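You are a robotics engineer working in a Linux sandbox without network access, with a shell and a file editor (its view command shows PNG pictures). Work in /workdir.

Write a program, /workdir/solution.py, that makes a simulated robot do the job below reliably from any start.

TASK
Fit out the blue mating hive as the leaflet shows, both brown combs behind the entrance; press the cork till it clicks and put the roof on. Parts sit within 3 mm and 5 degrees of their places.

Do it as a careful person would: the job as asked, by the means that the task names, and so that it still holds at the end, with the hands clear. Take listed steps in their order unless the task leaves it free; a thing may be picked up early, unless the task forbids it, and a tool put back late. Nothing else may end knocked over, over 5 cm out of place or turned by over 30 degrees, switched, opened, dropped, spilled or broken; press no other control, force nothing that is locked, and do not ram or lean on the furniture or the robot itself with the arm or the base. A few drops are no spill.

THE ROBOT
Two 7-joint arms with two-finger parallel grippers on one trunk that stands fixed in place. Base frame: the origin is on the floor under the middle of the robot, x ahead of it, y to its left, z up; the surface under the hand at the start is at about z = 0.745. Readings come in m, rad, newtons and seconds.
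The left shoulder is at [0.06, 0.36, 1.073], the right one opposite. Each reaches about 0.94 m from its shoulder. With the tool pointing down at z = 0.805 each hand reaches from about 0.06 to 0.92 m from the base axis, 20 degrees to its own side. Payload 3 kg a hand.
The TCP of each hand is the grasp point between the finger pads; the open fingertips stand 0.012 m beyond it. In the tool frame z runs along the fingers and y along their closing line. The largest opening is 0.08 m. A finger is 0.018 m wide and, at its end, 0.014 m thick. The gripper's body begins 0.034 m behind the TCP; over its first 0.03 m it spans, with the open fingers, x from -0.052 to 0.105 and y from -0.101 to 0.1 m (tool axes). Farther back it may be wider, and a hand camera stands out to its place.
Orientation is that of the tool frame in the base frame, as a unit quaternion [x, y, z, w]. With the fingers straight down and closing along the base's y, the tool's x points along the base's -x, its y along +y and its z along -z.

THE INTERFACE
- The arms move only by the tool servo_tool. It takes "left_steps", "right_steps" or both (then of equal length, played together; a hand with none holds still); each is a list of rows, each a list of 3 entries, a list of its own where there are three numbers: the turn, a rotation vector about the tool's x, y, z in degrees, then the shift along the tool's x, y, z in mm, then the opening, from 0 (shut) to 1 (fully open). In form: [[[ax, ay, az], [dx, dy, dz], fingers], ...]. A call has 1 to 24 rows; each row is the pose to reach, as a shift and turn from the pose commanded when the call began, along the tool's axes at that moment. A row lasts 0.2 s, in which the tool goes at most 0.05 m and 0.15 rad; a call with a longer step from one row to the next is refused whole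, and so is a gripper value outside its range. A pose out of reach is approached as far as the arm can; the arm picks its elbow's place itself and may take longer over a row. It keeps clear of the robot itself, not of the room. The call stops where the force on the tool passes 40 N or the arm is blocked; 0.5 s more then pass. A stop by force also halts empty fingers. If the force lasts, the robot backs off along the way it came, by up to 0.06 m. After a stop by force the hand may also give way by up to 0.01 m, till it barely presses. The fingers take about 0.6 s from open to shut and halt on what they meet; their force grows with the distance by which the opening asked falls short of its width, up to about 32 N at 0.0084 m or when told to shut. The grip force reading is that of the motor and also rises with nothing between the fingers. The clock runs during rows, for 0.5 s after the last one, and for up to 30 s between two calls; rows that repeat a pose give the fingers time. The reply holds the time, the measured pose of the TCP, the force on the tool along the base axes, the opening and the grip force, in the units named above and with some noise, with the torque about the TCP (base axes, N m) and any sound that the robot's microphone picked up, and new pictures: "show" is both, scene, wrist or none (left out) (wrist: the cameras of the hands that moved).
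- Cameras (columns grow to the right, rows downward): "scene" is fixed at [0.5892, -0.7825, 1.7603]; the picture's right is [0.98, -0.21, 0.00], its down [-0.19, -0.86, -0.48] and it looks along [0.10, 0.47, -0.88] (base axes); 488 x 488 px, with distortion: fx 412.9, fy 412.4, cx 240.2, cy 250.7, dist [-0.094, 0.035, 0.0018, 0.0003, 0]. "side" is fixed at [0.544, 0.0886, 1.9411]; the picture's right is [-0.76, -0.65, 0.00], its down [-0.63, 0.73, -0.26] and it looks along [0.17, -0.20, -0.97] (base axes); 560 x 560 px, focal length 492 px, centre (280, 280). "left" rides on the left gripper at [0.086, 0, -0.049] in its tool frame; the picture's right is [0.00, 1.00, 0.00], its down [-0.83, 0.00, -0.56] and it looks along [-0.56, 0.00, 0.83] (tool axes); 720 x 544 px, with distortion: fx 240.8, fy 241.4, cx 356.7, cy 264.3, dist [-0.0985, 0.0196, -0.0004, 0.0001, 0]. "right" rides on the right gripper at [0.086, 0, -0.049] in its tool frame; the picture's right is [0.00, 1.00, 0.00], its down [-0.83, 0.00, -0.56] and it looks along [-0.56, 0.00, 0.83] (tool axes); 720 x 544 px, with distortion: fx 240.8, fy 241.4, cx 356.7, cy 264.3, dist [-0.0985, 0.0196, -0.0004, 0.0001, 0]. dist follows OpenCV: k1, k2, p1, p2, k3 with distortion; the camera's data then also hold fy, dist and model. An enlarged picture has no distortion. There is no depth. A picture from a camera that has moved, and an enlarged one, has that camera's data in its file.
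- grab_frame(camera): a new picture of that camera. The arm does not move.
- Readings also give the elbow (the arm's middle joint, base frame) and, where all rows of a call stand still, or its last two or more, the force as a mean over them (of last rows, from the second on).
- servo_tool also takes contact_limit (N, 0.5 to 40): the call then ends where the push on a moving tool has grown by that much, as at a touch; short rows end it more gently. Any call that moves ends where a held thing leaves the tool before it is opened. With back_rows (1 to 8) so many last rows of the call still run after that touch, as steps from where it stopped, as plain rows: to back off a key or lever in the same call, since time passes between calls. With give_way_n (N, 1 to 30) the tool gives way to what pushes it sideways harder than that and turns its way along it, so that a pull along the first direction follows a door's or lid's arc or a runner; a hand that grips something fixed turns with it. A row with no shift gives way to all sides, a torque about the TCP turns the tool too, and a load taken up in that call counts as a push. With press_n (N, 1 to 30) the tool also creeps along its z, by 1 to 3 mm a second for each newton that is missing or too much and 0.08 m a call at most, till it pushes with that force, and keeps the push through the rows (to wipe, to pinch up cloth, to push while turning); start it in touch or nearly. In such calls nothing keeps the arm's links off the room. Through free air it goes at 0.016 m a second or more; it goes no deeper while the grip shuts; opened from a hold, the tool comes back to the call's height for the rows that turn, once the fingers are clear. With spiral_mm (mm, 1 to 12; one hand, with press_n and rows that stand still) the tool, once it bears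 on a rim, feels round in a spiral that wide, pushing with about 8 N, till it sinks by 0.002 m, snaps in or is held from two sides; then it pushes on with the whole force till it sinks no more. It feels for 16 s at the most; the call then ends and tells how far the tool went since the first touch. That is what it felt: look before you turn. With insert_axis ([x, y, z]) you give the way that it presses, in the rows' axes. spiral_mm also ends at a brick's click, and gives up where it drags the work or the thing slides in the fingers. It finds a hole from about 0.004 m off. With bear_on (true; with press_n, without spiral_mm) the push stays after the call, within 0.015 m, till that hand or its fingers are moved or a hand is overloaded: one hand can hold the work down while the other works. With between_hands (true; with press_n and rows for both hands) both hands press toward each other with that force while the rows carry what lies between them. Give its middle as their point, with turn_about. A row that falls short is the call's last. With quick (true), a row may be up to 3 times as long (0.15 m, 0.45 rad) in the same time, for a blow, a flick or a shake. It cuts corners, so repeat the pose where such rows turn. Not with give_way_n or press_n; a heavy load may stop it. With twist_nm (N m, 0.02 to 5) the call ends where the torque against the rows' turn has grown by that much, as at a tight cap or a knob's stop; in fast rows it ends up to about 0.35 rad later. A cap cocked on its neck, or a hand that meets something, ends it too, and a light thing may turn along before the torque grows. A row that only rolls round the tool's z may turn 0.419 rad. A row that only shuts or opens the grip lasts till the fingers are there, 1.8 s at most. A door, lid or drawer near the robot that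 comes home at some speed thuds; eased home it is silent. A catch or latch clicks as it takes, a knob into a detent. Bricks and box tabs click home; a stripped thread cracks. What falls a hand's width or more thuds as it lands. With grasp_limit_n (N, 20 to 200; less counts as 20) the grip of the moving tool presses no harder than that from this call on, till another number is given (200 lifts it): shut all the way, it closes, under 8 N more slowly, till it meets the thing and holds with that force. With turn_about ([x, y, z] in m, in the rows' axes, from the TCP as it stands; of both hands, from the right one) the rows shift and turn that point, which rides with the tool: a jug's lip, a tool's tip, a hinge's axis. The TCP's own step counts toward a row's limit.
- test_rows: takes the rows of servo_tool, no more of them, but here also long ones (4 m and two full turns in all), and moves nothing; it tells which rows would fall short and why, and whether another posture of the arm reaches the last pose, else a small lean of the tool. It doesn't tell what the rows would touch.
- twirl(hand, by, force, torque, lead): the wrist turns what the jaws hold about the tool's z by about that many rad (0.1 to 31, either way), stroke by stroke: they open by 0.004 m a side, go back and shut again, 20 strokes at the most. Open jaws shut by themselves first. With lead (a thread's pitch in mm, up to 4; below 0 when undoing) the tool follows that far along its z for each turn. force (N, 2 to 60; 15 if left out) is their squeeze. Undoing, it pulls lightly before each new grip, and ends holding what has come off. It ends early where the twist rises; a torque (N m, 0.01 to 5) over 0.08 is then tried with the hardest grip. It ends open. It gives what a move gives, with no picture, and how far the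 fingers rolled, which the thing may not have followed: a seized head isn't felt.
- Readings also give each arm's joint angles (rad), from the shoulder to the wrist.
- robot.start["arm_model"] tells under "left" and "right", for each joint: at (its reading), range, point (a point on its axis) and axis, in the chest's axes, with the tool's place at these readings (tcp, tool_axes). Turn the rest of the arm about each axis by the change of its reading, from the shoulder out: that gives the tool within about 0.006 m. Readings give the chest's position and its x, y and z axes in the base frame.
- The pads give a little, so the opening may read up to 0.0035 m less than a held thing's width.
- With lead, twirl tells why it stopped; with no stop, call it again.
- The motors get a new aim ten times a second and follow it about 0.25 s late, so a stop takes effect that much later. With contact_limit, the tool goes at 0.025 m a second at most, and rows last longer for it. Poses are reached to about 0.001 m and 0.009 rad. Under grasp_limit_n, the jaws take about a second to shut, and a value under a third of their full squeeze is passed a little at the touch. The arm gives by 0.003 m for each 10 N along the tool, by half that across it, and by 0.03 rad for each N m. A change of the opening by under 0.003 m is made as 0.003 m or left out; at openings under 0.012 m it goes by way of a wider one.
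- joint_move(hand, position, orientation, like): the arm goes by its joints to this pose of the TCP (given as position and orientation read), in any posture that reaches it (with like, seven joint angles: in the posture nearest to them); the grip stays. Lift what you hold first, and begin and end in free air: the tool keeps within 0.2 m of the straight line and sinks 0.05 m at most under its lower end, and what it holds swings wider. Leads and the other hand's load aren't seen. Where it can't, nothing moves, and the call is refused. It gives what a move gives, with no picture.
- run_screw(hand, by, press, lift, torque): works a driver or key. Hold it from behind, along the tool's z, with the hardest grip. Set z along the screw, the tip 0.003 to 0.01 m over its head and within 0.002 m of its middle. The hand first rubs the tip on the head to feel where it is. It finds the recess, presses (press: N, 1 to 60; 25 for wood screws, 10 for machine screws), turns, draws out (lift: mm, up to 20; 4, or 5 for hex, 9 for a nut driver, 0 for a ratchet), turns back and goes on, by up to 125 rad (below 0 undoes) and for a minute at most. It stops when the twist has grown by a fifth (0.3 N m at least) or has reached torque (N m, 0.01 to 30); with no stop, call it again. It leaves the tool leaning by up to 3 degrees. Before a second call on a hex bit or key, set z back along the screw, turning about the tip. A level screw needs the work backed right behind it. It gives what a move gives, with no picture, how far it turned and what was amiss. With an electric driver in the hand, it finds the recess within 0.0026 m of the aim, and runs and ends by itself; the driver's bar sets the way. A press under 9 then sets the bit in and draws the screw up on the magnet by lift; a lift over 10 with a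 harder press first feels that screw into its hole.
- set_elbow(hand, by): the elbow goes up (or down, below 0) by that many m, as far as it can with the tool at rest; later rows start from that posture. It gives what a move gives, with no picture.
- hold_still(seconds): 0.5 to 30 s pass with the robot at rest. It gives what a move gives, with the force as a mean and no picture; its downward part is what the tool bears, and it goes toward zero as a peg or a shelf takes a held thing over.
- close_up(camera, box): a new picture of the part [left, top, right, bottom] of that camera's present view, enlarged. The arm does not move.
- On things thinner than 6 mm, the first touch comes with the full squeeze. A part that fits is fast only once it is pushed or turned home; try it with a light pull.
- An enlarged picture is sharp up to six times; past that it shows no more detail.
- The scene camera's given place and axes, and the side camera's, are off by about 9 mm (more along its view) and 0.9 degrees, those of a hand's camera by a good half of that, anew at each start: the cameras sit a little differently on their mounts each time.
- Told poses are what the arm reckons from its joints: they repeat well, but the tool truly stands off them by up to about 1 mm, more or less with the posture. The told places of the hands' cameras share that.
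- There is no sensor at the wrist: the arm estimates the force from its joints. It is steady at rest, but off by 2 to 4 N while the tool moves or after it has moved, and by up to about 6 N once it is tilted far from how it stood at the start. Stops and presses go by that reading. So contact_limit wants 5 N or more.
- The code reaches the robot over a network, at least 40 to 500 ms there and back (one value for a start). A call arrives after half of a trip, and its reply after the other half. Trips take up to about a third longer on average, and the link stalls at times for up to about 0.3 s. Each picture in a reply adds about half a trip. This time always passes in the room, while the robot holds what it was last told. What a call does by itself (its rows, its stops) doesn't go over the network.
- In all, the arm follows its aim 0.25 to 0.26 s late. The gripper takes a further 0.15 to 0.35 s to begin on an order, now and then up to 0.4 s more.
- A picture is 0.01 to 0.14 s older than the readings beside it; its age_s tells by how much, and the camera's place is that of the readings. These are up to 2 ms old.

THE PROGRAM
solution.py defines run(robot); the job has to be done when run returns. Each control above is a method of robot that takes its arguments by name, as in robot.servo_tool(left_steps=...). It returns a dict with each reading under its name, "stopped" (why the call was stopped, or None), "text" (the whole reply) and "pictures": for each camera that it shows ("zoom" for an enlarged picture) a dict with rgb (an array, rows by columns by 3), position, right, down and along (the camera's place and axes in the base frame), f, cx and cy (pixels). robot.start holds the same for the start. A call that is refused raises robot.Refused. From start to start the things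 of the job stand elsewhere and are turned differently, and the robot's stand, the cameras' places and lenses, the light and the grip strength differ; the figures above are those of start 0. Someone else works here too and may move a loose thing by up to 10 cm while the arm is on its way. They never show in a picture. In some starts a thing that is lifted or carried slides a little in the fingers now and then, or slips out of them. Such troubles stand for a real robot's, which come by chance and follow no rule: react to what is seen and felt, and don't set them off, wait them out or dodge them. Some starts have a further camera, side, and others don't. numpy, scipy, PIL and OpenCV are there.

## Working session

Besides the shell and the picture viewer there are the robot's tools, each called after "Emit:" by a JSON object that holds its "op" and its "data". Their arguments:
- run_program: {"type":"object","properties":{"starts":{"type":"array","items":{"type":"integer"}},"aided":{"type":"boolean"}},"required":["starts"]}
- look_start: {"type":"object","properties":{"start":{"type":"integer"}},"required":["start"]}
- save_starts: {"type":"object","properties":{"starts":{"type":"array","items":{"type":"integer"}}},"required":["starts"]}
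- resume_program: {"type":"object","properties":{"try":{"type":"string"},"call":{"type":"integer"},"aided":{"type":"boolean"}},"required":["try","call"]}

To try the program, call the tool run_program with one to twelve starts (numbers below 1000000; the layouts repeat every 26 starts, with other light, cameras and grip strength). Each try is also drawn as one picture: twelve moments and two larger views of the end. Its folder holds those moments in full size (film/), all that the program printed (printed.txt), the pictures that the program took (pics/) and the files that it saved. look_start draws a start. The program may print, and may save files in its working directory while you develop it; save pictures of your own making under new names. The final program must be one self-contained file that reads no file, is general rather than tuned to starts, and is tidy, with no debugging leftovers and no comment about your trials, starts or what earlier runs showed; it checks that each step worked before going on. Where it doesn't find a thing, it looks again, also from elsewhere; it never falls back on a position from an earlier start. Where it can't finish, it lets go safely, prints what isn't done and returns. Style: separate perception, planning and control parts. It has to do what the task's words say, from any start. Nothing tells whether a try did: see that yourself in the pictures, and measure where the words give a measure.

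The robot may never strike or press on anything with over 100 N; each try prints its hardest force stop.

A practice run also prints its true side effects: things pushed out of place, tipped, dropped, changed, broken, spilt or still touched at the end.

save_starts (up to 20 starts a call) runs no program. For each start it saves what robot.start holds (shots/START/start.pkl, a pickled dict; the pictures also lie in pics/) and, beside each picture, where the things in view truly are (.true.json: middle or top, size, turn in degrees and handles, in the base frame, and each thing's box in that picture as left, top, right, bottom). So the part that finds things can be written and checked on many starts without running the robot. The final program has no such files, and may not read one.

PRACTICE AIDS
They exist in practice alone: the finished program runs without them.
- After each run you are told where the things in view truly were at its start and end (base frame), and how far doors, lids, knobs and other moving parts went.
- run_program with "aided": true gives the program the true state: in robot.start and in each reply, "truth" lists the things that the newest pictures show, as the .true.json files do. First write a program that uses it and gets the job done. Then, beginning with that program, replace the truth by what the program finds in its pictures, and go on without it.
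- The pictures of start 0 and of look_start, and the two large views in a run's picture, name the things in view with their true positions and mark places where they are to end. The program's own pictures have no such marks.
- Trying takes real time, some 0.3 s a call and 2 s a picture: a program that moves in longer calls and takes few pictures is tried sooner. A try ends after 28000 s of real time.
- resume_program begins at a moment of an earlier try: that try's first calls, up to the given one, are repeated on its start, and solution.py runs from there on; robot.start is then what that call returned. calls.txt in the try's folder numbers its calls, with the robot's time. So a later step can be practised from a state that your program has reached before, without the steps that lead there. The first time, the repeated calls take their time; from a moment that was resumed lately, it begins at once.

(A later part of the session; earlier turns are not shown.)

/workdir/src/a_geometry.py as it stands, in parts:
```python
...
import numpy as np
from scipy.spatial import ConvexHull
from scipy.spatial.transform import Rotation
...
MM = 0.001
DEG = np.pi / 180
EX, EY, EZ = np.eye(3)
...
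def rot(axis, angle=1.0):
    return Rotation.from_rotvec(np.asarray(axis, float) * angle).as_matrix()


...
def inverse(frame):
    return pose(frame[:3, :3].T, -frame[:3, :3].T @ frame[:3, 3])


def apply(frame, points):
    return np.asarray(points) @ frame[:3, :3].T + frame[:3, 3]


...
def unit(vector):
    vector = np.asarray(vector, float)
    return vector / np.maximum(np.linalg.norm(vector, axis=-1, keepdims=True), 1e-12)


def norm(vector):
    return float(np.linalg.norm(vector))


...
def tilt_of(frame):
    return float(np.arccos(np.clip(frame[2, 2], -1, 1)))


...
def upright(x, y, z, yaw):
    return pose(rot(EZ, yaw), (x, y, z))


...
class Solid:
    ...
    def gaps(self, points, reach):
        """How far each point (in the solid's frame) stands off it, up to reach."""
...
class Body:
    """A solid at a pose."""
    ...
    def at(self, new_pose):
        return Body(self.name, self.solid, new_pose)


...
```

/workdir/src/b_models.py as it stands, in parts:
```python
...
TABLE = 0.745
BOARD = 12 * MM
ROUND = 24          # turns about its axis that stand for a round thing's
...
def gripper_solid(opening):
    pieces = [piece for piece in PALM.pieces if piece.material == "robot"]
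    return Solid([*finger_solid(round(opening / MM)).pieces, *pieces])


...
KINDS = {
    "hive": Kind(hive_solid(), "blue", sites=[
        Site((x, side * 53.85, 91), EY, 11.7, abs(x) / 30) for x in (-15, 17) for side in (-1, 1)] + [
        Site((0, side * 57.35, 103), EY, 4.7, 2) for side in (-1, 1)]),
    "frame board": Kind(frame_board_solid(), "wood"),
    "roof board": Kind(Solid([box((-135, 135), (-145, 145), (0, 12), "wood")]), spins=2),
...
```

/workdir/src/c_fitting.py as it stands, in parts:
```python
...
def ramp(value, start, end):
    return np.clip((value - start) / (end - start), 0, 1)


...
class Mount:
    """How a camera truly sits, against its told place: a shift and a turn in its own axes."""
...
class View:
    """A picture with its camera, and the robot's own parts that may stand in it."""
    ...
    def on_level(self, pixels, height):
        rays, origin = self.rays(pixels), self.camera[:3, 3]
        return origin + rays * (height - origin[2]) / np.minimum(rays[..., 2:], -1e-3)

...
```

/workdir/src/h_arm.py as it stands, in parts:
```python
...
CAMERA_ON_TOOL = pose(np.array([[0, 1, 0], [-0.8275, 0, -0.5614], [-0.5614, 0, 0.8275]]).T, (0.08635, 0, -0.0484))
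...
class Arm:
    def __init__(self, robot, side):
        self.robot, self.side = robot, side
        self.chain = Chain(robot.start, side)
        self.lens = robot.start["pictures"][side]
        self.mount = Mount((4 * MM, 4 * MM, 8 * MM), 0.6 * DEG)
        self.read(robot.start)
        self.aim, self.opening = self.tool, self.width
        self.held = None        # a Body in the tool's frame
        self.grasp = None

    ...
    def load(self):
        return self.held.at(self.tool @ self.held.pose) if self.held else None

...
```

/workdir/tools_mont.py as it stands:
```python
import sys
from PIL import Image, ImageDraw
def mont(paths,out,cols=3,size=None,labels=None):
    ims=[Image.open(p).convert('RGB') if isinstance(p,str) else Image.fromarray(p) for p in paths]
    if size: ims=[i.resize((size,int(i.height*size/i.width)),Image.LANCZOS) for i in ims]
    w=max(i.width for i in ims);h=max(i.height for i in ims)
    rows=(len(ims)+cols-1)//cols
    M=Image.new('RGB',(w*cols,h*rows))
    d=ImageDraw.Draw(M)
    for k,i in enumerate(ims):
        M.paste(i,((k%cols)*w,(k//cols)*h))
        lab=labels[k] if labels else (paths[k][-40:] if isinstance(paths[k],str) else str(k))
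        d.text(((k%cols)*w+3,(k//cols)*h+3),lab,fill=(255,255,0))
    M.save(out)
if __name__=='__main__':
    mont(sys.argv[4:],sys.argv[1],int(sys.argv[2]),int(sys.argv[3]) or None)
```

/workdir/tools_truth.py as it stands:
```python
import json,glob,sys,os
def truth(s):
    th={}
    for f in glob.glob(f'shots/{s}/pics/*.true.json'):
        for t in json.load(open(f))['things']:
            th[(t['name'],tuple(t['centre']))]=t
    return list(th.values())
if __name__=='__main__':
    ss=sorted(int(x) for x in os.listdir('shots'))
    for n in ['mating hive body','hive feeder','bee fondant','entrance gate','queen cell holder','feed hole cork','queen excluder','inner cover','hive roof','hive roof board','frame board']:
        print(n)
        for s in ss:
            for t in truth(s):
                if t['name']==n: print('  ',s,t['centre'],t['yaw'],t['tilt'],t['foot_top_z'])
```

View /workdir/v/m.png

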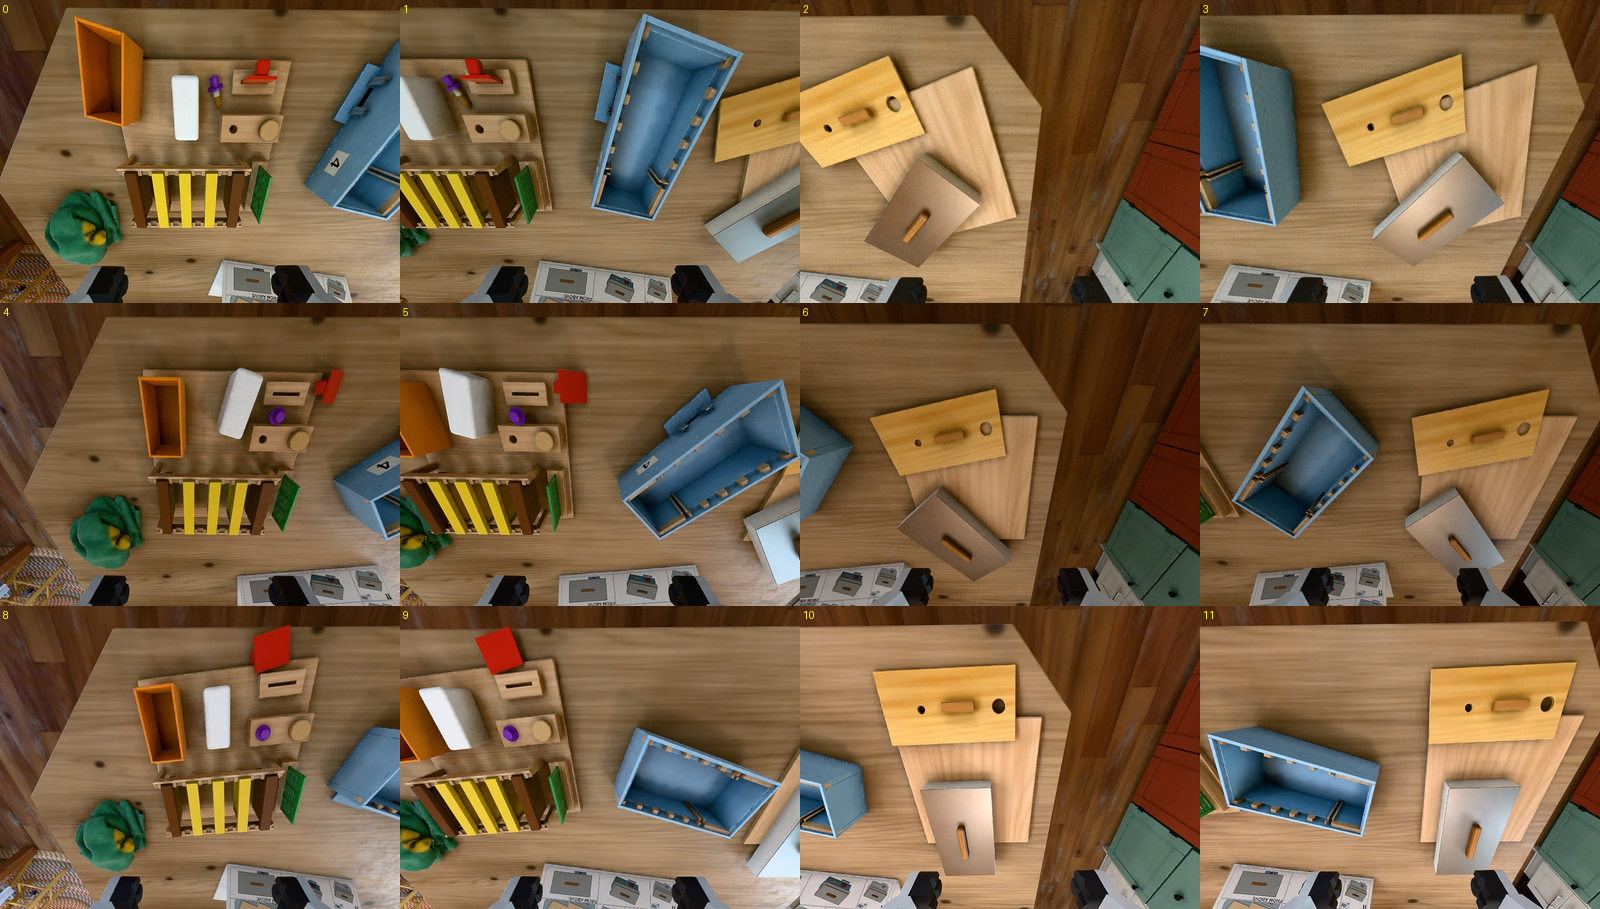

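Emit:
{"op": "run_program", "data": {"starts": [6,7,8,9,10,11,12], "aided": true}}

```text
start 6: the program crashed; ended at 0 s after 1 calls; force stops 0; side effects: none; picture: runs/009_start6/film.png
truly, at the start (base frame, m): mating hive body middle [0.753, -0.089, 0.795], turned -15.0 degrees; yellow foundation frame middle [0.845, -0.426, 0.804], turned -90.0 degrees; brown comb frame middle [0.845, -0.555, 0.804], turned -90.0 degrees; brown comb frame middle [0.845, -0.383, 0.804], turned -90.0 degrees; yellow foundation frame middle [0.845, -0.469, 0.804], turned -90.0 degrees; yellow foundation frame middle [0.845, -0.512, 0.804], turned -90.0 degrees; queen excluder middle [0.845, -0.33, 0.799], turned -90.0 degrees; hive feeder middle [0.672, -0.552, 0.799], turned -80.0 degrees; bee fondant middle [0.708, -0.465, 0.79], turned -90.0 degrees; entrance gate middle [0.632, -0.335, 0.758], turned -146.0 degrees; inner cover middle [0.703, 0.193, 0.767], turned -119.0 degrees; queen cell holder middle [0.76, -0.55, 0.78], turned 173.0 degrees; hive roof middle [0.925, 0.249, 0.788], turned -94.0 degrees; feed hole cork middle [0.735, -0.335, 0.794], turned -90.0 degrees; hive roof board middle [0.855, 0.253, 0.751], turned -94.0 degrees
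truly, at the end (base frame, m): mating hive body middle [0.753, -0.089, 0.795], turned -15.0 degrees; yellow foundation frame middle [0.845, -0.426, 0.804], turned -90.0 degrees; brown comb frame middle [0.845, -0.555, 0.804], turned -90.0 degrees; brown comb frame middle [0.845, -0.383, 0.804], turned -90.0 degrees; yellow foundation frame middle [0.845, -0.469, 0.804], turned -90.0 degrees; yellow foundation frame middle [0.845, -0.512, 0.804], turned -90.0 degrees; queen excluder middle [0.845, -0.33, 0.799], turned -90.0 degrees; hive feeder middle [0.672, -0.552, 0.799], turned -80.0 degrees; bee fondant middle [0.708, -0.465, 0.79], turned -90.0 degrees; entrance gate middle [0.632, -0.335, 0.758], turned -146.0 degrees; inner cover middle [0.703, 0.193, 0.767], turned -119.0 degrees; queen cell holder middle [0.76, -0.55, 0.78], turned 173.0 degrees; hive roof middle [0.925, 0.249, 0.788], turned -94.0 degrees; feed hole cork middle [0.735, -0.335, 0.794], turned -90.0 degrees; hive roof board middle [0.855, 0.253, 0.751], turned -94.0 degrees
Traceback (most recent call last):
  File "solution.py", line 939, in play
    self.read(self.robot.servo_tool(**{self.side + "_steps": rows}, **options))
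              ~~~~~~~~~~~~~~~~~~~~~^^^^^^^^^^^^^^^^^^^^^^^^^^^^^^^^^^^^^^^^^^^
Refused: 1.00125 is not a number from 0 to 1

The above exception was the direct cause of the following exception:

Traceback (most recent call last):
  File "solution.py", line 995, in run
    arm=arms[side];travel(arms[other],parking_pose(arms[other]))
                   ~~~~~~^^^^^^^^^^^^^^^^^^^^^^^^^^^^^^^^^^^^^^^
  File "solution.py", line 989, in travel
    arm.move(line(arm.aim,a)+eased(arm.chain.sweep(a,b))+line(b,goal))
    ~~~~~~~~^^^^^^^^^^^^^^^^^^^^^^^^^^^^^^^^^^^^^^^^^^^^^^^^^^^^^^^^^^
  File "solution.py", line 951, in move
    if self.play(poses):
       ~~~~~~~~~^^^^^^^
  File "solution.py", line 941, in play
    raise Setback(f"the {self.side} arm refused a move: {refusal}") from refusal
<run_path>.Setback: the left arm refused a move: 1.00125 is not a number from 0 to 1

start 7: the program ran to its end; ended at 58 s after 23 calls; force stops 0; side effects: none; picture: runs/009_start7/film.png
truly, at the start (base frame, m): mating hive body middle [0.801, -0.195, 0.795], turned 21.0 degrees; yellow foundation frame middle [0.838, -0.483, 0.804], turned -87.0 degrees; brown comb frame middle [0.845, -0.612, 0.804], turned -87.0 degrees; brown comb frame middle [0.836, -0.44, 0.804], turned -87.0 degrees; yellow foundation frame middle [0.841, -0.526, 0.804], turned -87.0 degrees; yellow foundation frame middle [0.843, -0.569, 0.804], turned -87.0 degrees; queen excluder middle [0.833, -0.387, 0.799], turned -87.0 degrees; hive feeder middle [0.717, -0.637, 0.799], turned 98.0 degrees; bee fondant middle [0.704, -0.529, 0.79], turned -87.0 degrees; entrance gate middle [0.653, -0.429, 0.782], turned -87.0 degrees; inner cover middle [0.703, 0.061, 0.765], turned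 67.0 degrees; queen cell holder middle [0.757, -0.492, 0.766], turned -161.0 degrees; hive roof middle [0.932, 0.149, 0.788], turned -77.0 degrees; feed hole cork middle [0.724, -0.398, 0.794], turned -87.0 degrees; hive roof board middle [0.85, 0.22, 0.751], turned -90.0 degrees; frame board middle [0.775, -0.505, 0.79], turned -87.0 degrees
truly, at the end (base frame, m): mating hive body middle [0.801, -0.195, 0.795], turned 21.0 degrees; yellow foundation frame middle [0.838, -0.483, 0.804], turned -87.0 degrees; brown comb frame middle [0.845, -0.612, 0.804], turned -87.0 degrees; brown comb frame middle [0.836, -0.44, 0.804], turned -87.0 degrees; yellow foundation frame middle [0.841, -0.526, 0.804], turned -87.0 degrees; yellow foundation frame middle [0.843, -0.569, 0.804], turned -87.0 degrees; queen excluder middle [0.833, -0.387, 0.799], turned -87.0 degrees; hive feeder middle [0.717, -0.637, 0.799], turned 98.0 degrees; bee fondant middle [0.704, -0.529, 0.79], turned -87.0 degrees; entrance gate middle [0.653, -0.429, 0.782], turned -87.0 degrees; inner cover middle [0.703, 0.061, 0.765], turned 67.0 degrees; queen cell holder middle [0.757, -0.492, 0.766], turned -161.0 degrees; hive roof middle [0.932, 0.149, 0.788], turned -77.0 degrees; feed hole cork middle [0.724, -0.398, 0.794], turned -87.0 degrees

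start 8: the program ran to its end; ended at 55 s after 23 calls; force stops 0; side effects: none; picture: runs/009_start8/film.png
truly, at the start (base frame, m): mating hive body middle [0.832, -0.11, 0.795], turned 107.0 degrees; yellow foundation frame middle [0.845, -0.426, 0.804], turned -90.0 degrees; brown comb frame middle [0.845, -0.555, 0.804], turned -90.0 degrees; brown comb frame middle [0.845, -0.383, 0.804], turned -90.0 degrees; yellow foundation frame middle [0.845, -0.469, 0.804], turned -90.0 degrees; yellow foundation frame middle [0.845, -0.512, 0.804], turned -90.0 degrees; queen excluder middle [0.845, -0.331, 0.799], turned -90.0 degrees; hive feeder middle [0.73, -0.563, 0.799], turned 5.0 degrees; bee fondant middle [0.676, -0.46, 0.79], turned 114.0 degrees; entrance gate middle [0.632, -0.392, 0.754], turned 173.0 degrees; inner cover middle [0.738, 0.255, 0.767], turned 75.0 degrees; queen cell holder middle [0.777, -0.432, 0.766], turned -134.0 degrees; hive roof middle [0.92, 0.27, 0.788], turned -90.0 degrees; feed hole cork middle [0.735, -0.335, 0.794], turned -90.0 degrees
truly, at the end (base frame, m): mating hive body middle [0.832, -0.11, 0.795], turned 107.0 degrees; yellow foundation frame middle [0.845, -0.426, 0.804], turned -90.0 degrees; brown comb frame middle [0.845, -0.555, 0.804], turned -90.0 degrees; brown comb frame middle [0.845, -0.383, 0.804], turned -90.0 degrees; yellow foundation frame middle [0.845, -0.469, 0.804], turned -90.0 degrees; yellow foundation frame middle [0.845, -0.512, 0.804], turned -90.0 degrees; queen excluder middle [0.845, -0.331, 0.799], turned -90.0 degrees; hive feeder middle [0.73, -0.563, 0.799], turned 5.0 degrees; bee fondant middle [0.676, -0.46, 0.79], turned 114.0 degrees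; entrance gate middle [0.632, -0.392, 0.754], turned 173.0 degrees; inner cover middle [0.738, 0.255, 0.767], turned 75.0 degrees; queen cell holder middle [0.777, -0.432, 0.766], turned -134.0 degrees; hive roof middle [0.92, 0.27, 0.788], turned -90.0 degrees; feed hole cork middle [0.735, -0.335, 0.794], turned -90.0 degrees; hive roof board middle [0.85, 0.27, 0.751], turned -90.0 degrees; frame board middle [0.78, -0.445, 0.79], turned -90.0 degrees

start 9: the program ran to its end; ended at 66 s after 24 calls; force stops 0; side effects: none; picture: runs/009_start9/film.png
truly, at the start (base frame, m): mating hive body middle [0.748, -0.127, 0.795], turned -5.0 degrees; yellow foundation frame middle [0.799, -0.41, 0.804], turned -87.0 degrees; brown comb frame middle [0.805, -0.539, 0.804], turned -87.0 degrees; brown comb frame middle [0.796, -0.368, 0.804], turned -87.0 degrees; yellow foundation frame middle [0.801, -0.453, 0.804], turned -87.0 degrees; yellow foundation frame middle [0.803, -0.496, 0.804], turned -87.0 degrees; queen excluder middle [0.793, -0.315, 0.799], turned -87.0 degrees; hive feeder middle [0.672, -0.575, 0.799], turned 138.0 degrees; bee fondant middle [0.664, -0.457, 0.79], turned -87.0 degrees; entrance gate middle [0.628, -0.411, 0.762], turned -102.0 degrees; inner cover middle [0.661, 0.218, 0.767], turned 64.0 degrees; queen cell holder middle [0.687, -0.38, 0.784], turned -87.0 degrees; hive roof middle [0.861, 0.237, 0.788], turned -87.0 degrees; feed hole cork middle [0.684, -0.325, 0.794], turned -87.0 degrees
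truly, at the end (base frame, m): mating hive body middle [0.748, -0.127, 0.795], turned -5.0 degrees; yellow foundation frame middle [0.799, -0.41, 0.804], turned -87.0 degrees; brown comb frame middle [0.805, -0.539, 0.804], turned -87.0 degrees; brown comb frame middle [0.796, -0.368, 0.804], turned -87.0 degrees; yellow foundation frame middle [0.801, -0.453, 0.804], turned -87.0 degrees; yellow foundation frame middle [0.803, -0.496, 0.804], turned -87.0 degrees; queen excluder middle [0.793, -0.315, 0.799], turned -87.0 degrees; hive feeder middle [0.672, -0.575, 0.799], turned 138.0 degrees; bee fondant middle [0.664, -0.457, 0.79], turned -87.0 degrees; entrance gate middle [0.628, -0.411, 0.762], turned -102.0 degrees; inner cover middle [0.661, 0.218, 0.767], turned 64.0 degrees; queen cell holder middle [0.687, -0.38, 0.784], turned -87.0 degrees; hive roof middle [0.861, 0.237, 0.788], turned -87.0 degrees; feed hole cork middle [0.684, -0.325, 0.794], turned -87.0 degrees; hive roof board middle [0.791, 0.234, 0.751], turned -87.0 degrees; frame board middle [0.735, -0.433, 0.79], turned -87.0 degrees

start 10: the program ran to its end; ended at 54 s after 23 calls; force stops 0; side effects: none; picture: runs/009_start10/film.png
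truly, at the start (base frame, m): mating hive body middle [0.727, -0.098, 0.795], turned -98.0 degrees; yellow foundation frame middle [0.845, -0.426, 0.804], turned -90.0 degrees; brown comb frame middle [0.845, -0.555, 0.804], turned -90.0 degrees; brown comb frame middle [0.845, -0.383, 0.804], turned -90.0 degrees; yellow foundation frame middle [0.845, -0.469, 0.804], turned -90.0 degrees; yellow foundation frame middle [0.845, -0.512, 0.804], turned -90.0 degrees; queen excluder middle [0.845, -0.331, 0.799], turned -90.0 degrees; hive feeder middle [0.705, -0.579, 0.799], turned 143.0 degrees; bee fondant middle [0.703, -0.474, 0.79], turned 80.0 degrees; entrance gate middle [0.663, -0.362, 0.782], turned -90.0 degrees; inner cover middle [0.69, 0.267, 0.766], turned -125.0 degrees; queen cell holder middle [0.735, -0.39, 0.784], turned -90.0 degrees; hive roof middle [0.953, 0.226, 0.785], turned -109.0 degrees; feed hole cork middle [0.735, -0.335, 0.794], turned -90.0 degrees; hive roof board middle [0.842, 0.269, 0.751], turned -93.0 degrees
truly, at the end (base frame, m): mating hive body middle [0.727, -0.098, 0.795], turned -98.0 degrees; yellow foundation frame middle [0.845, -0.426, 0.804], turned -90.0 degrees; brown comb frame middle [0.845, -0.555, 0.804], turned -90.0 degrees; brown comb frame middle [0.845, -0.383, 0.804], turned -90.0 degrees; yellow foundation frame middle [0.845, -0.469, 0.804], turned -90.0 degrees; yellow foundation frame middle [0.845, -0.512, 0.804], turned -90.0 degrees; queen excluder middle [0.845, -0.331, 0.799], turned -90.0 degrees; hive feeder middle [0.705, -0.579, 0.799], turned 143.0 degrees; bee fondant middle [0.703, -0.474, 0.79], turned 80.0 degrees; entrance gate middle [0.663, -0.362, 0.782], turned -90.0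 degrees; inner cover middle [0.69, 0.267, 0.766], turned -125.0 degrees; queen cell holder middle [0.735, -0.39, 0.784], turned -90.0 degrees; hive roof middle [0.953, 0.226, 0.785], turned -109.0 degrees; feed hole cork middle [0.735, -0.335, 0.794], turned -90.0 degrees; frame board middle [0.78, -0.445, 0.79], turned -90.0 degrees

start 11: the program crashed; ended at 0 s after 1 calls; force stops 0; side effects: none; picture: runs/009_start11/film.png
truly, at the start (base frame, m): mating hive body middle [0.717, -0.076, 0.795], turned -150.0 degrees; yellow foundation frame middle [0.854, -0.408, 0.804], turned -84.0 degrees; brown comb frame middle [0.867, -0.536, 0.804], turned -84.0 degrees; brown comb frame middle [0.85, -0.365, 0.804], turned -84.0 degrees; yellow foundation frame middle [0.858, -0.451, 0.804], turned -84.0 degrees; yellow foundation frame middle [0.863, -0.494, 0.804], turned -84.0 degrees; queen excluder middle [0.845, -0.313, 0.799], turned -84.0 degrees; hive feeder middle [0.767, -0.54, 0.799], turned -1.0 degrees; bee fondant middle [0.722, -0.46, 0.79], turned -84.0 degrees; entrance gate middle [0.624, -0.335, 0.75], turned -175.0 degrees; inner cover middle [0.73, 0.205, 0.767], turned 74.0 degrees; queen cell holder middle [0.712, -0.421, 0.766], turned 31.0 degrees; hive roof middle [0.895, 0.253, 0.788], turned -94.0 degrees; feed hole cork middle [0.736, -0.328, 0.794], turned -84.0 degrees
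truly, at the end (base frame, m): mating hive body middle [0.717, -0.076, 0.795], turned -150.0 degrees; yellow foundation frame middle [0.854, -0.408, 0.804], turned -84.0 degrees; brown comb frame middle [0.867, -0.536, 0.804], turned -84.0 degrees; brown comb frame middle [0.85, -0.365, 0.804], turned -84.0 degrees; yellow foundation frame middle [0.858, -0.451, 0.804], turned -84.0 degrees; yellow foundation frame middle [0.863, -0.494, 0.804], turned -84.0 degrees; queen excluder middle [0.845, -0.313, 0.799], turned -84.0 degrees; hive feeder middle [0.767, -0.54, 0.799], turned -1.0 degrees; bee fondant middle [0.722, -0.46, 0.79], turned -84.0 degrees; entrance gate middle [0.624, -0.335, 0.75], turned -175.0 degrees; inner cover middle [0.73, 0.205, 0.767], turned 74.0 degrees; queen cell holder middle [0.712, -0.421, 0.766], turned 31.0 degrees; hive roof middle [0.895, 0.253, 0.788], turned -94.0 degrees; feed hole cork middle [0.736, -0.328, 0.794], turned -84.0 degrees
Traceback (most recent call last):
  File "solution.py", line 939, in play
    self.read(self.robot.servo_tool(**{self.side + "_steps": rows}, **options))
              ~~~~~~~~~~~~~~~~~~~~~^^^^^^^^^^^^^^^^^^^^^^^^^^^^^^^^^^^^^^^^^^^
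Refused: 1.00125 is not a number from 0 to 1

The above exception was the direct cause of the following exception:

Traceback (most recent call last):
  File "solution.py", line 995, in run
    arm=arms[side];travel(arms[other],parking_pose(arms[other]))
                   ~~~~~~^^^^^^^^^^^^^^^^^^^^^^^^^^^^^^^^^^^^^^^
  File "solution.py", line 989, in travel
    arm.move(line(arm.aim,a)+eased(arm.chain.sweep(a,b))+line(b,goal))
    ~~~~~~~~^^^^^^^^^^^^^^^^^^^^^^^^^^^^^^^^^^^^^^^^^^^^^^^^^^^^^^^^^^
  File "solution.py", line 951, in move
    if self.play(poses):
       ~~~~~~~~~^^^^^^^
  File "solution.py", line 941, in play
    raise Setback(f"the {self.side} arm refused a move: {refusal}") from refusal
<run_path>.Setback: the left arm refused a move: 1.00125 is not a number from 0 to 1

start 12: the program crashed; ended at 1 s after 1 calls; force stops 0; side effects: none; picture: runs/009_start12/film.png
truly, at the start (base frame, m): mating hive body middle [0.698, -0.155, 0.795], turned -91.0 degrees; yellow foundation frame middle [0.833, -0.424, 0.804], turned -88.0 degrees; brown comb frame middle [0.838, -0.553, 0.804], turned -88.0 degrees; brown comb frame middle [0.832, -0.381, 0.804], turned -88.0 degrees; yellow foundation frame middle [0.835, -0.467, 0.804], turned -88.0 degrees; yellow foundation frame middle [0.837, -0.51, 0.804], turned -88.0 degrees; queen excluder middle [0.83, -0.328, 0.799], turned -88.0 degrees; hive feeder middle [0.701, -0.548, 0.799], turned -88.0 degrees; bee fondant middle [0.698, -0.468, 0.79], turned -88.0 degrees; entrance gate middle [0.649, -0.367, 0.782], turned -88.0 degrees; inner cover middle [0.709, 0.182, 0.767], turned 79.0 degrees; queen cell holder middle [0.722, -0.392, 0.784], turned -88.0 degrees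; hive roof middle [0.925, 0.226, 0.788], turned 100.0 degrees; feed hole cork middle [0.72, -0.337, 0.794], turned -88.0 degrees
truly, at the end (base frame, m): mating hive body middle [0.698, -0.155, 0.795], turned -91.0 degrees; yellow foundation frame middle [0.833, -0.424, 0.804], turned -88.0 degrees; brown comb frame middle [0.838, -0.553, 0.804], turned -88.0 degrees; brown comb frame middle [0.832, -0.381, 0.804], turned -88.0 degrees; yellow foundation frame middle [0.835, -0.467, 0.804], turned -88.0 degrees; yellow foundation frame middle [0.837, -0.51, 0.804], turned -88.0 degrees; queen excluder middle [0.83, -0.328, 0.799], turned -88.0 degrees; hive feeder middle [0.701, -0.548, 0.799], turned -88.0 degrees; bee fondant middle [0.698, -0.468, 0.79], turned -88.0 degrees; entrance gate middle [0.649, -0.367, 0.782], turned -88.0 degrees; inner cover middle [0.709, 0.182, 0.767], turned 79.0 degrees; queen cell holder middle [0.722, -0.392, 0.784], turned -88.0 degrees; hive roof middle [0.925, 0.226, 0.788], turned 100.0 degrees; feed hole cork middle [0.72, -0.337, 0.794], turned -88.0 degrees
Traceback (most recent call last):
  File "solution.py", line 939, in play
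    self.read(self.robot.servo_tool(**{self.side + "_steps": rows}, **options))
              ~~~~~~~~~~~~~~~~~~~~~^^^^^^^^^^^^^^^^^^^^^^^^^^^^^^^^^^^^^^^^^^^
Refused: 1.00125 is not a number from 0 to 1

The above exception was the direct cause of the following exception:

Traceback (most recent call last):
  File "solution.py", line 995, in run
    arm=arms[side];travel(arms[other],parking_pose(arms[other]))
                   ~~~~~~^^^^^^^^^^^^^^^^^^^^^^^^^^^^^^^^^^^^^^^
  File "solution.py", line 989, in travel
    arm.move(line(arm.aim,a)+eased(arm.chain.sweep(a,b))+line(b,goal))
    ~~~~~~~~^^^^^^^^^^^^^^^^^^^^^^^^^^^^^^^^^^^^^^^^^^^^^^^^^^^^^^^^^^
  File "solution.py", line 951, in move
    if self.play(poses):
       ~~~~~~~~~^^^^^^^
  File "solution.py", line 941, in play
    raise Setback(f"the {self.side} arm refused a move: {refusal}") from refusal
<run_path>.Setback: the left arm refused a move: 1.00125 is not a number from 0 to 1
```

```bash
cd /workdir && sed -i 's/self.aim, self.opening = self.tool, self.width/self.aim, self.opening = self.tool, WIDEST/' src/h_arm.py && cat > src/d_finding.py <<'E'
# ======================================================================================
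# Perception, part 2: guessing where a thing is, and picking the guess that fits
# ======================================================================================

WORK_AREA = np.array([[0.42, -0.9], [1.1, 0.55]])
DIRECTIONS = 12


@functools.lru_cache(maxsize=None)
def level_edges(solid):
    """Points on the rims of a solid's level top faces, and the rims' directions."""
    normals = solid.edge_normals
    rims = (normals[..., 2].max(1) > 0.99) & (normals[..., 2].min(1) < 0.9)
    ends, outward = solid.points[solid.edge_ends[rims]], unit(normals[rims].sum(1) * (1, 1, 0))
    lengths = np.linalg.norm(ends[:, 1] - ends[:, 0], axis=1)
    along = (np.arange(140) + 0.5) / 140 * lengths.sum()
    edge = np.searchsorted(np.cumsum(lengths), along)
    share = (np.cumsum(lengths)[edge] - along) / lengths[edge]
    points, outward = ends[edge, 0] + share[:, None] * (ends[edge, 1] - ends[edge, 0]), outward[edge]
    bare = solid.gaps(points + 0.3 * MM * (EZ - outward), MM) > 0
    bare &= solid.gaps(points + 0.3 * MM * (outward + 0.03 * EZ), MM) > 0
    return points[bare], np.arctan2(outward[bare, 0], -outward[bare, 1])


def edge_pixels(view):
    """The picture's edges: pixels, a step along the edge from each, and how plain they are."""
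    if "edges" not in view.masks:
        root = np.sqrt(view.smooth + 20)
        across, down = (cv2.Sobel(root, cv2.CV_32F, *order) * 3 for order in ((1, 0), (0, 1)))
        channel = (across ** 2 + down ** 2).argmax(2)[..., None]
        across, down = (np.take_along_axis(slope, channel, 2)[..., 0] for slope in (across, down))
        rows, columns = np.nonzero(cv2.Canny((across * 10).astype(np.int16), (down * 10).astype(np.int16), 12, 24,
                                             L2gradient=True))
        slopes = np.column_stack([-down[rows, columns], across[rows, columns]])
        view.masks["edges"] = (np.column_stack([columns, rows]) + 0.5, unit(slopes),
                               ramp(np.linalg.norm(slopes, axis=1), 0.5, 5))
    return view.masks["edges"]


def edge_evidence(view, level, corner, shape, step):
    """A plan of the edges in a view, one layer for each direction, as if they all lay at this level."""
    pixels, tangents, plainness = edge_pixels(view)
    points = view.on_level(pixels, level)
    way = view.on_level(pixels + tangents, level) - points
    layers = np.arctan2(way[:, 1], way[:, 0]) / np.pi * DIRECTIONS
    cells = np.rint((points[:, :2] - corner) / step).astype(int)
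    inside = np.all((cells >= 0) & (cells < shape), axis=1)
    evidence = np.zeros((DIRECTIONS, *shape), np.float32)
    for rounded in (np.floor, np.ceil):
        index = (rounded(layers[inside]).astype(int) % DIRECTIONS, *cells[inside].T)
        np.maximum.at(evidence, index, plainness[inside])
    wide = np.array([cv2.blur(cv2.dilate(layer, np.ones((3, 3))), (3, 3)) for layer in evidence])
    return wide - 0.8 * np.array([cv2.blur(layer, (11, 11)) for layer in wide])


def scan(kind, view, base, count):
    """Upright poses at which the rims of the thing's level faces lie on edges of the picture."""
    points, angles = level_edges(kind.solid)
    radius = np.linalg.norm(points[:, :2], axis=1).max()
    step = float(np.clip(radius / 30, 1.5 * MM, 4 * MM))
    seen = view.on_level(np.array(list(itertools.product(*zip((0, 0), view.size)))), base)[:, :2]
    low, high = np.clip(seen.min(0), *WORK_AREA), np.clip(seen.max(0), *WORK_AREA)
    rim, shape = int(radius / step) + 2, ((high - low) / step).astype(int) + 1
    levels = np.round(points[:, 2] / step) * step
    evidence = {level: edge_evidence(view, base + level, low - rim * step, shape + 2 * rim, step)
                for level in set(levels)}
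    yaws = np.arange(0, 2 * np.pi / kind.spins, max(1.5 * step / radius, 2 * np.pi / ROUND * (kind.spins == ROUND)))
    scores = np.zeros((len(yaws), *shape), np.float32)
    for score, yaw in zip(scores, yaws):
        cells = np.rint(points @ rot(EZ, yaw).T / step).astype(int) + rim
        layers = np.rint((angles + yaw) / np.pi * DIRECTIONS).astype(int) % DIRECTIONS
        for (x, y, _), layer, level in zip(cells, layers, levels):
            score += evidence[level][layer, x:x + shape[0], y:y + shape[1]]
    peaks = np.argwhere(scores == ndimage.maximum_filter(scores, 7, mode=("wrap", "nearest", "nearest")))
    peaks = peaks[np.argsort(-scores[tuple(peaks.T)])[:count]]
    return [(scores[k, x, y] / len(points), upright(*(low + step * np.array([x, y])), base, yaws[k]))
            for k, x, y in peaks]
E
sed -i 's/^from scipy.spatial import ConvexHull/from scipy import ndimage\nfrom scipy.spatial import ConvexHull/' src/a_geometry.py
cat >> dev.py <<'E'
NAMES={'hive':'mating hive body','frame board':'frame board','roof board':'hive roof board','feeder':'hive feeder','fondant':'bee fondant','excluder':'queen excluder','gate':'entrance gate','inner cover':'inner cover','cell holder':'queen cell holder','cork':'feed hole cork','roof':'hive roof','brown':'brown comb frame','yellow':'yellow foundation frame'}
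from tools_truth import truth
EXTRA={(1,'roof board'):(.773,.157,-73),(1,'frame board'):(.73,-.545,-90),(2,'roof board'):(.805,.155,-82),(4,'roof board'):(.772,.133,-85),(8,'roof board'):(.85,.27,-90),(8,'frame board'):(.78,-.445,-90),(9,'roof board'):(.791,.234,-87),(9,'frame board'):(.735,-.433,-87),(10,'frame board'):(.78,-.445,-90),(3,'frame board'):(.735,-.499,-91),(4,'frame board'):(.73,-.545,-90)}
def true_of(s,name):
    r=[t for t in truth(s) if t['name']==NAMES[name if name in NAMES else name.split()[0]]]
    if not r: x,y,a=EXTRA[s,name];r=[dict(centre=[x,y,.79 if name=='frame board' else .751],yaw=a,tilt=0)]
    return r
def miss(s,name,T):
    m=apply(T,KINDS[name].solid.centre);t=min(true_of(s,name),key=lambda t:norm(m-t['centre']))
    per=360/KINDS[name].spins;dy=(np.arctan2(T[1,0],T[0,0])/DEG-t['yaw']+per/2)%per-per/2
    return (m-t['centre'])*1000,dy,tilt_of(T)/DEG-t['tilt']
def sm(s,name,T):
    d,y,t=miss(s,name,T);return f'({d[0]:.1f},{d[1]:.1f},{d[2]:.1f}|{y:.0f},{t:.0f})'
def survey_log(s):
    log=pickle.load(open(glob.glob(f'runs/00[89]_start{s}/log.pkl')[0],'rb'));ms={h:Mount((4*MM,4*MM,8*MM),.6*DEG) for h in('left','right')};V=[]
    for l in log:
        v=View(l,ms[l['side']]);v.robot_parts=[Body('gripper',gripper_solid(.08),v.told@inverse(CAMERA_ON_TOOL))];V.append(v)
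    return V,ms
SS=(0,1,2,3,4,5,7,8,9,10)
E
cat > t1.py <<'E'
from dev import *
for name,base,vs in(('hive',TABLE,(1,6)),('frame board',TABLE,(0,1)),('roof board',TABLE,(5,6)),('inner cover',TABLE+BOARD,(5,6)),('roof',TABLE+BOARD,(5,6)),('cork',TABLE+.035,(0,1))):
  print(name);t=time.time()
  for s in SS:
    V,ms=survey_log(s);out=[]
    for i in vs:
        g=scan(KINDS[name],V[i],base,15)
        ok=[k for k,(sc,T) in enumerate(g) if norm(miss(s,name,T)[0][:2])<25 and abs(miss(s,name,T)[1])<9]
        bad=[sc for k,(sc,T) in enumerate(g) if k not in ok]
        out.append(f'#{ok[0]} {g[ok[0]][0]:.2f}/{bad[0]:.2f}' if ok else f'none/{bad[0]:.2f}')
    print('  ',s,*out,end=';')
  print('\n',time.time()-t)
E
python3 t1.py
```

```text
hive
   0 none/0.29 #0 0.37/0.33;   1 #0 0.33/0.31 none/0.28;   2 #0 0.33/0.31 #0 0.29/0.25;   3 #0 0.36/0.32 #0 0.32/0.30;   4 #1 0.26/0.26 none/0.27;   5 #0 0.32/0.30 #0 0.33/0.32;   7 #0 0.37/0.34 #1 0.32/0.32;   8 #0 0.33/0.33 #0 0.30/0.29;   9 #0 0.37/0.32 #0 0.31/0.29;   10 #0 0.31/0.30 #0 0.30/0.28;
 9.336973667144775
frame board
   0 #0 0.25/0.24 #3 0.24/0.24;   1 #0 0.27/0.26 #0 0.26/0.25;   2 #0 0.28/0.24 #0 0.27/0.25;   3 #0 0.28/0.25 #0 0.28/0.24;   4 #0 0.27/0.25 #1 0.24/0.25;   5 #0 0.31/0.26 #0 0.29/0.26;   7 #1 0.27/0.27 #0 0.25/0.24;   8 #0 0.26/0.24 #0 0.29/0.26;   9 #0 0.28/0.25 #0 0.27/0.26;   10 #0 0.25/0.25 #0 0.26/0.24;
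 13.130558252334595
roof board
   0 none/0.39 none/0.40;   1 #1 0.27/0.28 #1 0.28/0.29;   2 #2 0.30/0.32 #2 0.31/0.38;   3 #8 0.24/0.30 #10 0.24/0.26;   4 #7 0.27/0.31 #12 0.26/0.34;   5 #0 0.34/0.33 #0 0.37/0.32;   7 #0 0.31/0.29 #5 0.25/0.30;   8 #12 0.25/0.37 #9 0.27/0.34;   9 #11 0.27/0.34 #11 0.26/0.32;   10 none/0.33 #13 0.23/0.27;
 6.19057297706604
inner cover
   0 #0 0.40/0.30 #0 0.36/0.31;   1 #1 0.29/0.29 #0 0.34/0.30;   2 #0 0.42/0.36 #0 0.43/0.37;   3 #0 0.39/0.33 #0 0.39/0.35;   4 #0 0.43/0.37 #0 0.43/0.36;   5 #0 0.44/0.37 #0 0.42/0.34;   7 #0 0.32/0.30 #0 0.42/0.36;   8 #0 0.35/0.31 #0 0.34/0.29;   9 #0 0.35/0.30 #0 0.33/0.28;   10 #0 0.31/0.27 #0 0.32/0.28;
 7.609595060348511
roof
   0 #0 0.51/0.32 #0 0.55/0.33;   1 #0 0.40/0.28 #0 0.41/0.29;   2 #0 0.41/0.30 #0 0.46/0.27;   3 #0 0.40/0.28 #0 0.37/0.30;   4 #0 0.38/0.33 #0 0.37/0.29;   5 #0 0.50/0.32 #0 0.44/0.30;   7 #0 0.38/0.29 #0 0.41/0.29;   8 #0 0.43/0.31 #0 0.48/0.31;   9 #0 0.45/0.28 #0 0.49/0.31;   10 #0 0.35/0.29 #0 0.32/0.25;
 4.251443147659302
cork
   0 #1 0.43/0.48 #1 0.47/0.51;   1 #0 0.51/0.38 #0 0.48/0.35;   2 #0 0.47/0.46 #0 0.54/0.36;   3 #0 0.52/0.49 #0 0.55/0.47;   4 #0 0.53/0.38 #0 0.48/0.42;   5 #0 0.54/0.48 #0 0.55/0.42;   7 #0 0.46/0.33 #0 0.48/0.28;   8 #0 0.51/0.36 #0 0.52/0.36;   9 #0 0.53/0.45 #0 0.54/0.41;   10 #0 0.51/0.41 #0 0.48/0.46;
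 1.576235055923462
```

```bash
cd /workdir && python3 - <<'E'
from dev import *
ims=[]
for s,i in((3,1),(3,6),(8,5),(0,5)):
    V,ms=survey_log(s);v=V[i];p,t,w=edge_pixels(v);im=np.zeros(v.rgb.shape[:2],np.uint8);im[p[:,1].astype(int),p[:,0].astype(int)]=w*255
    ims.append(cv2.cvtColor(cv2.dilate(im,np.ones((2,2))),cv2.COLOR_GRAY2RGB))
mont(ims,'v/m.png',2,600)
E
```

```text
(no output)
```

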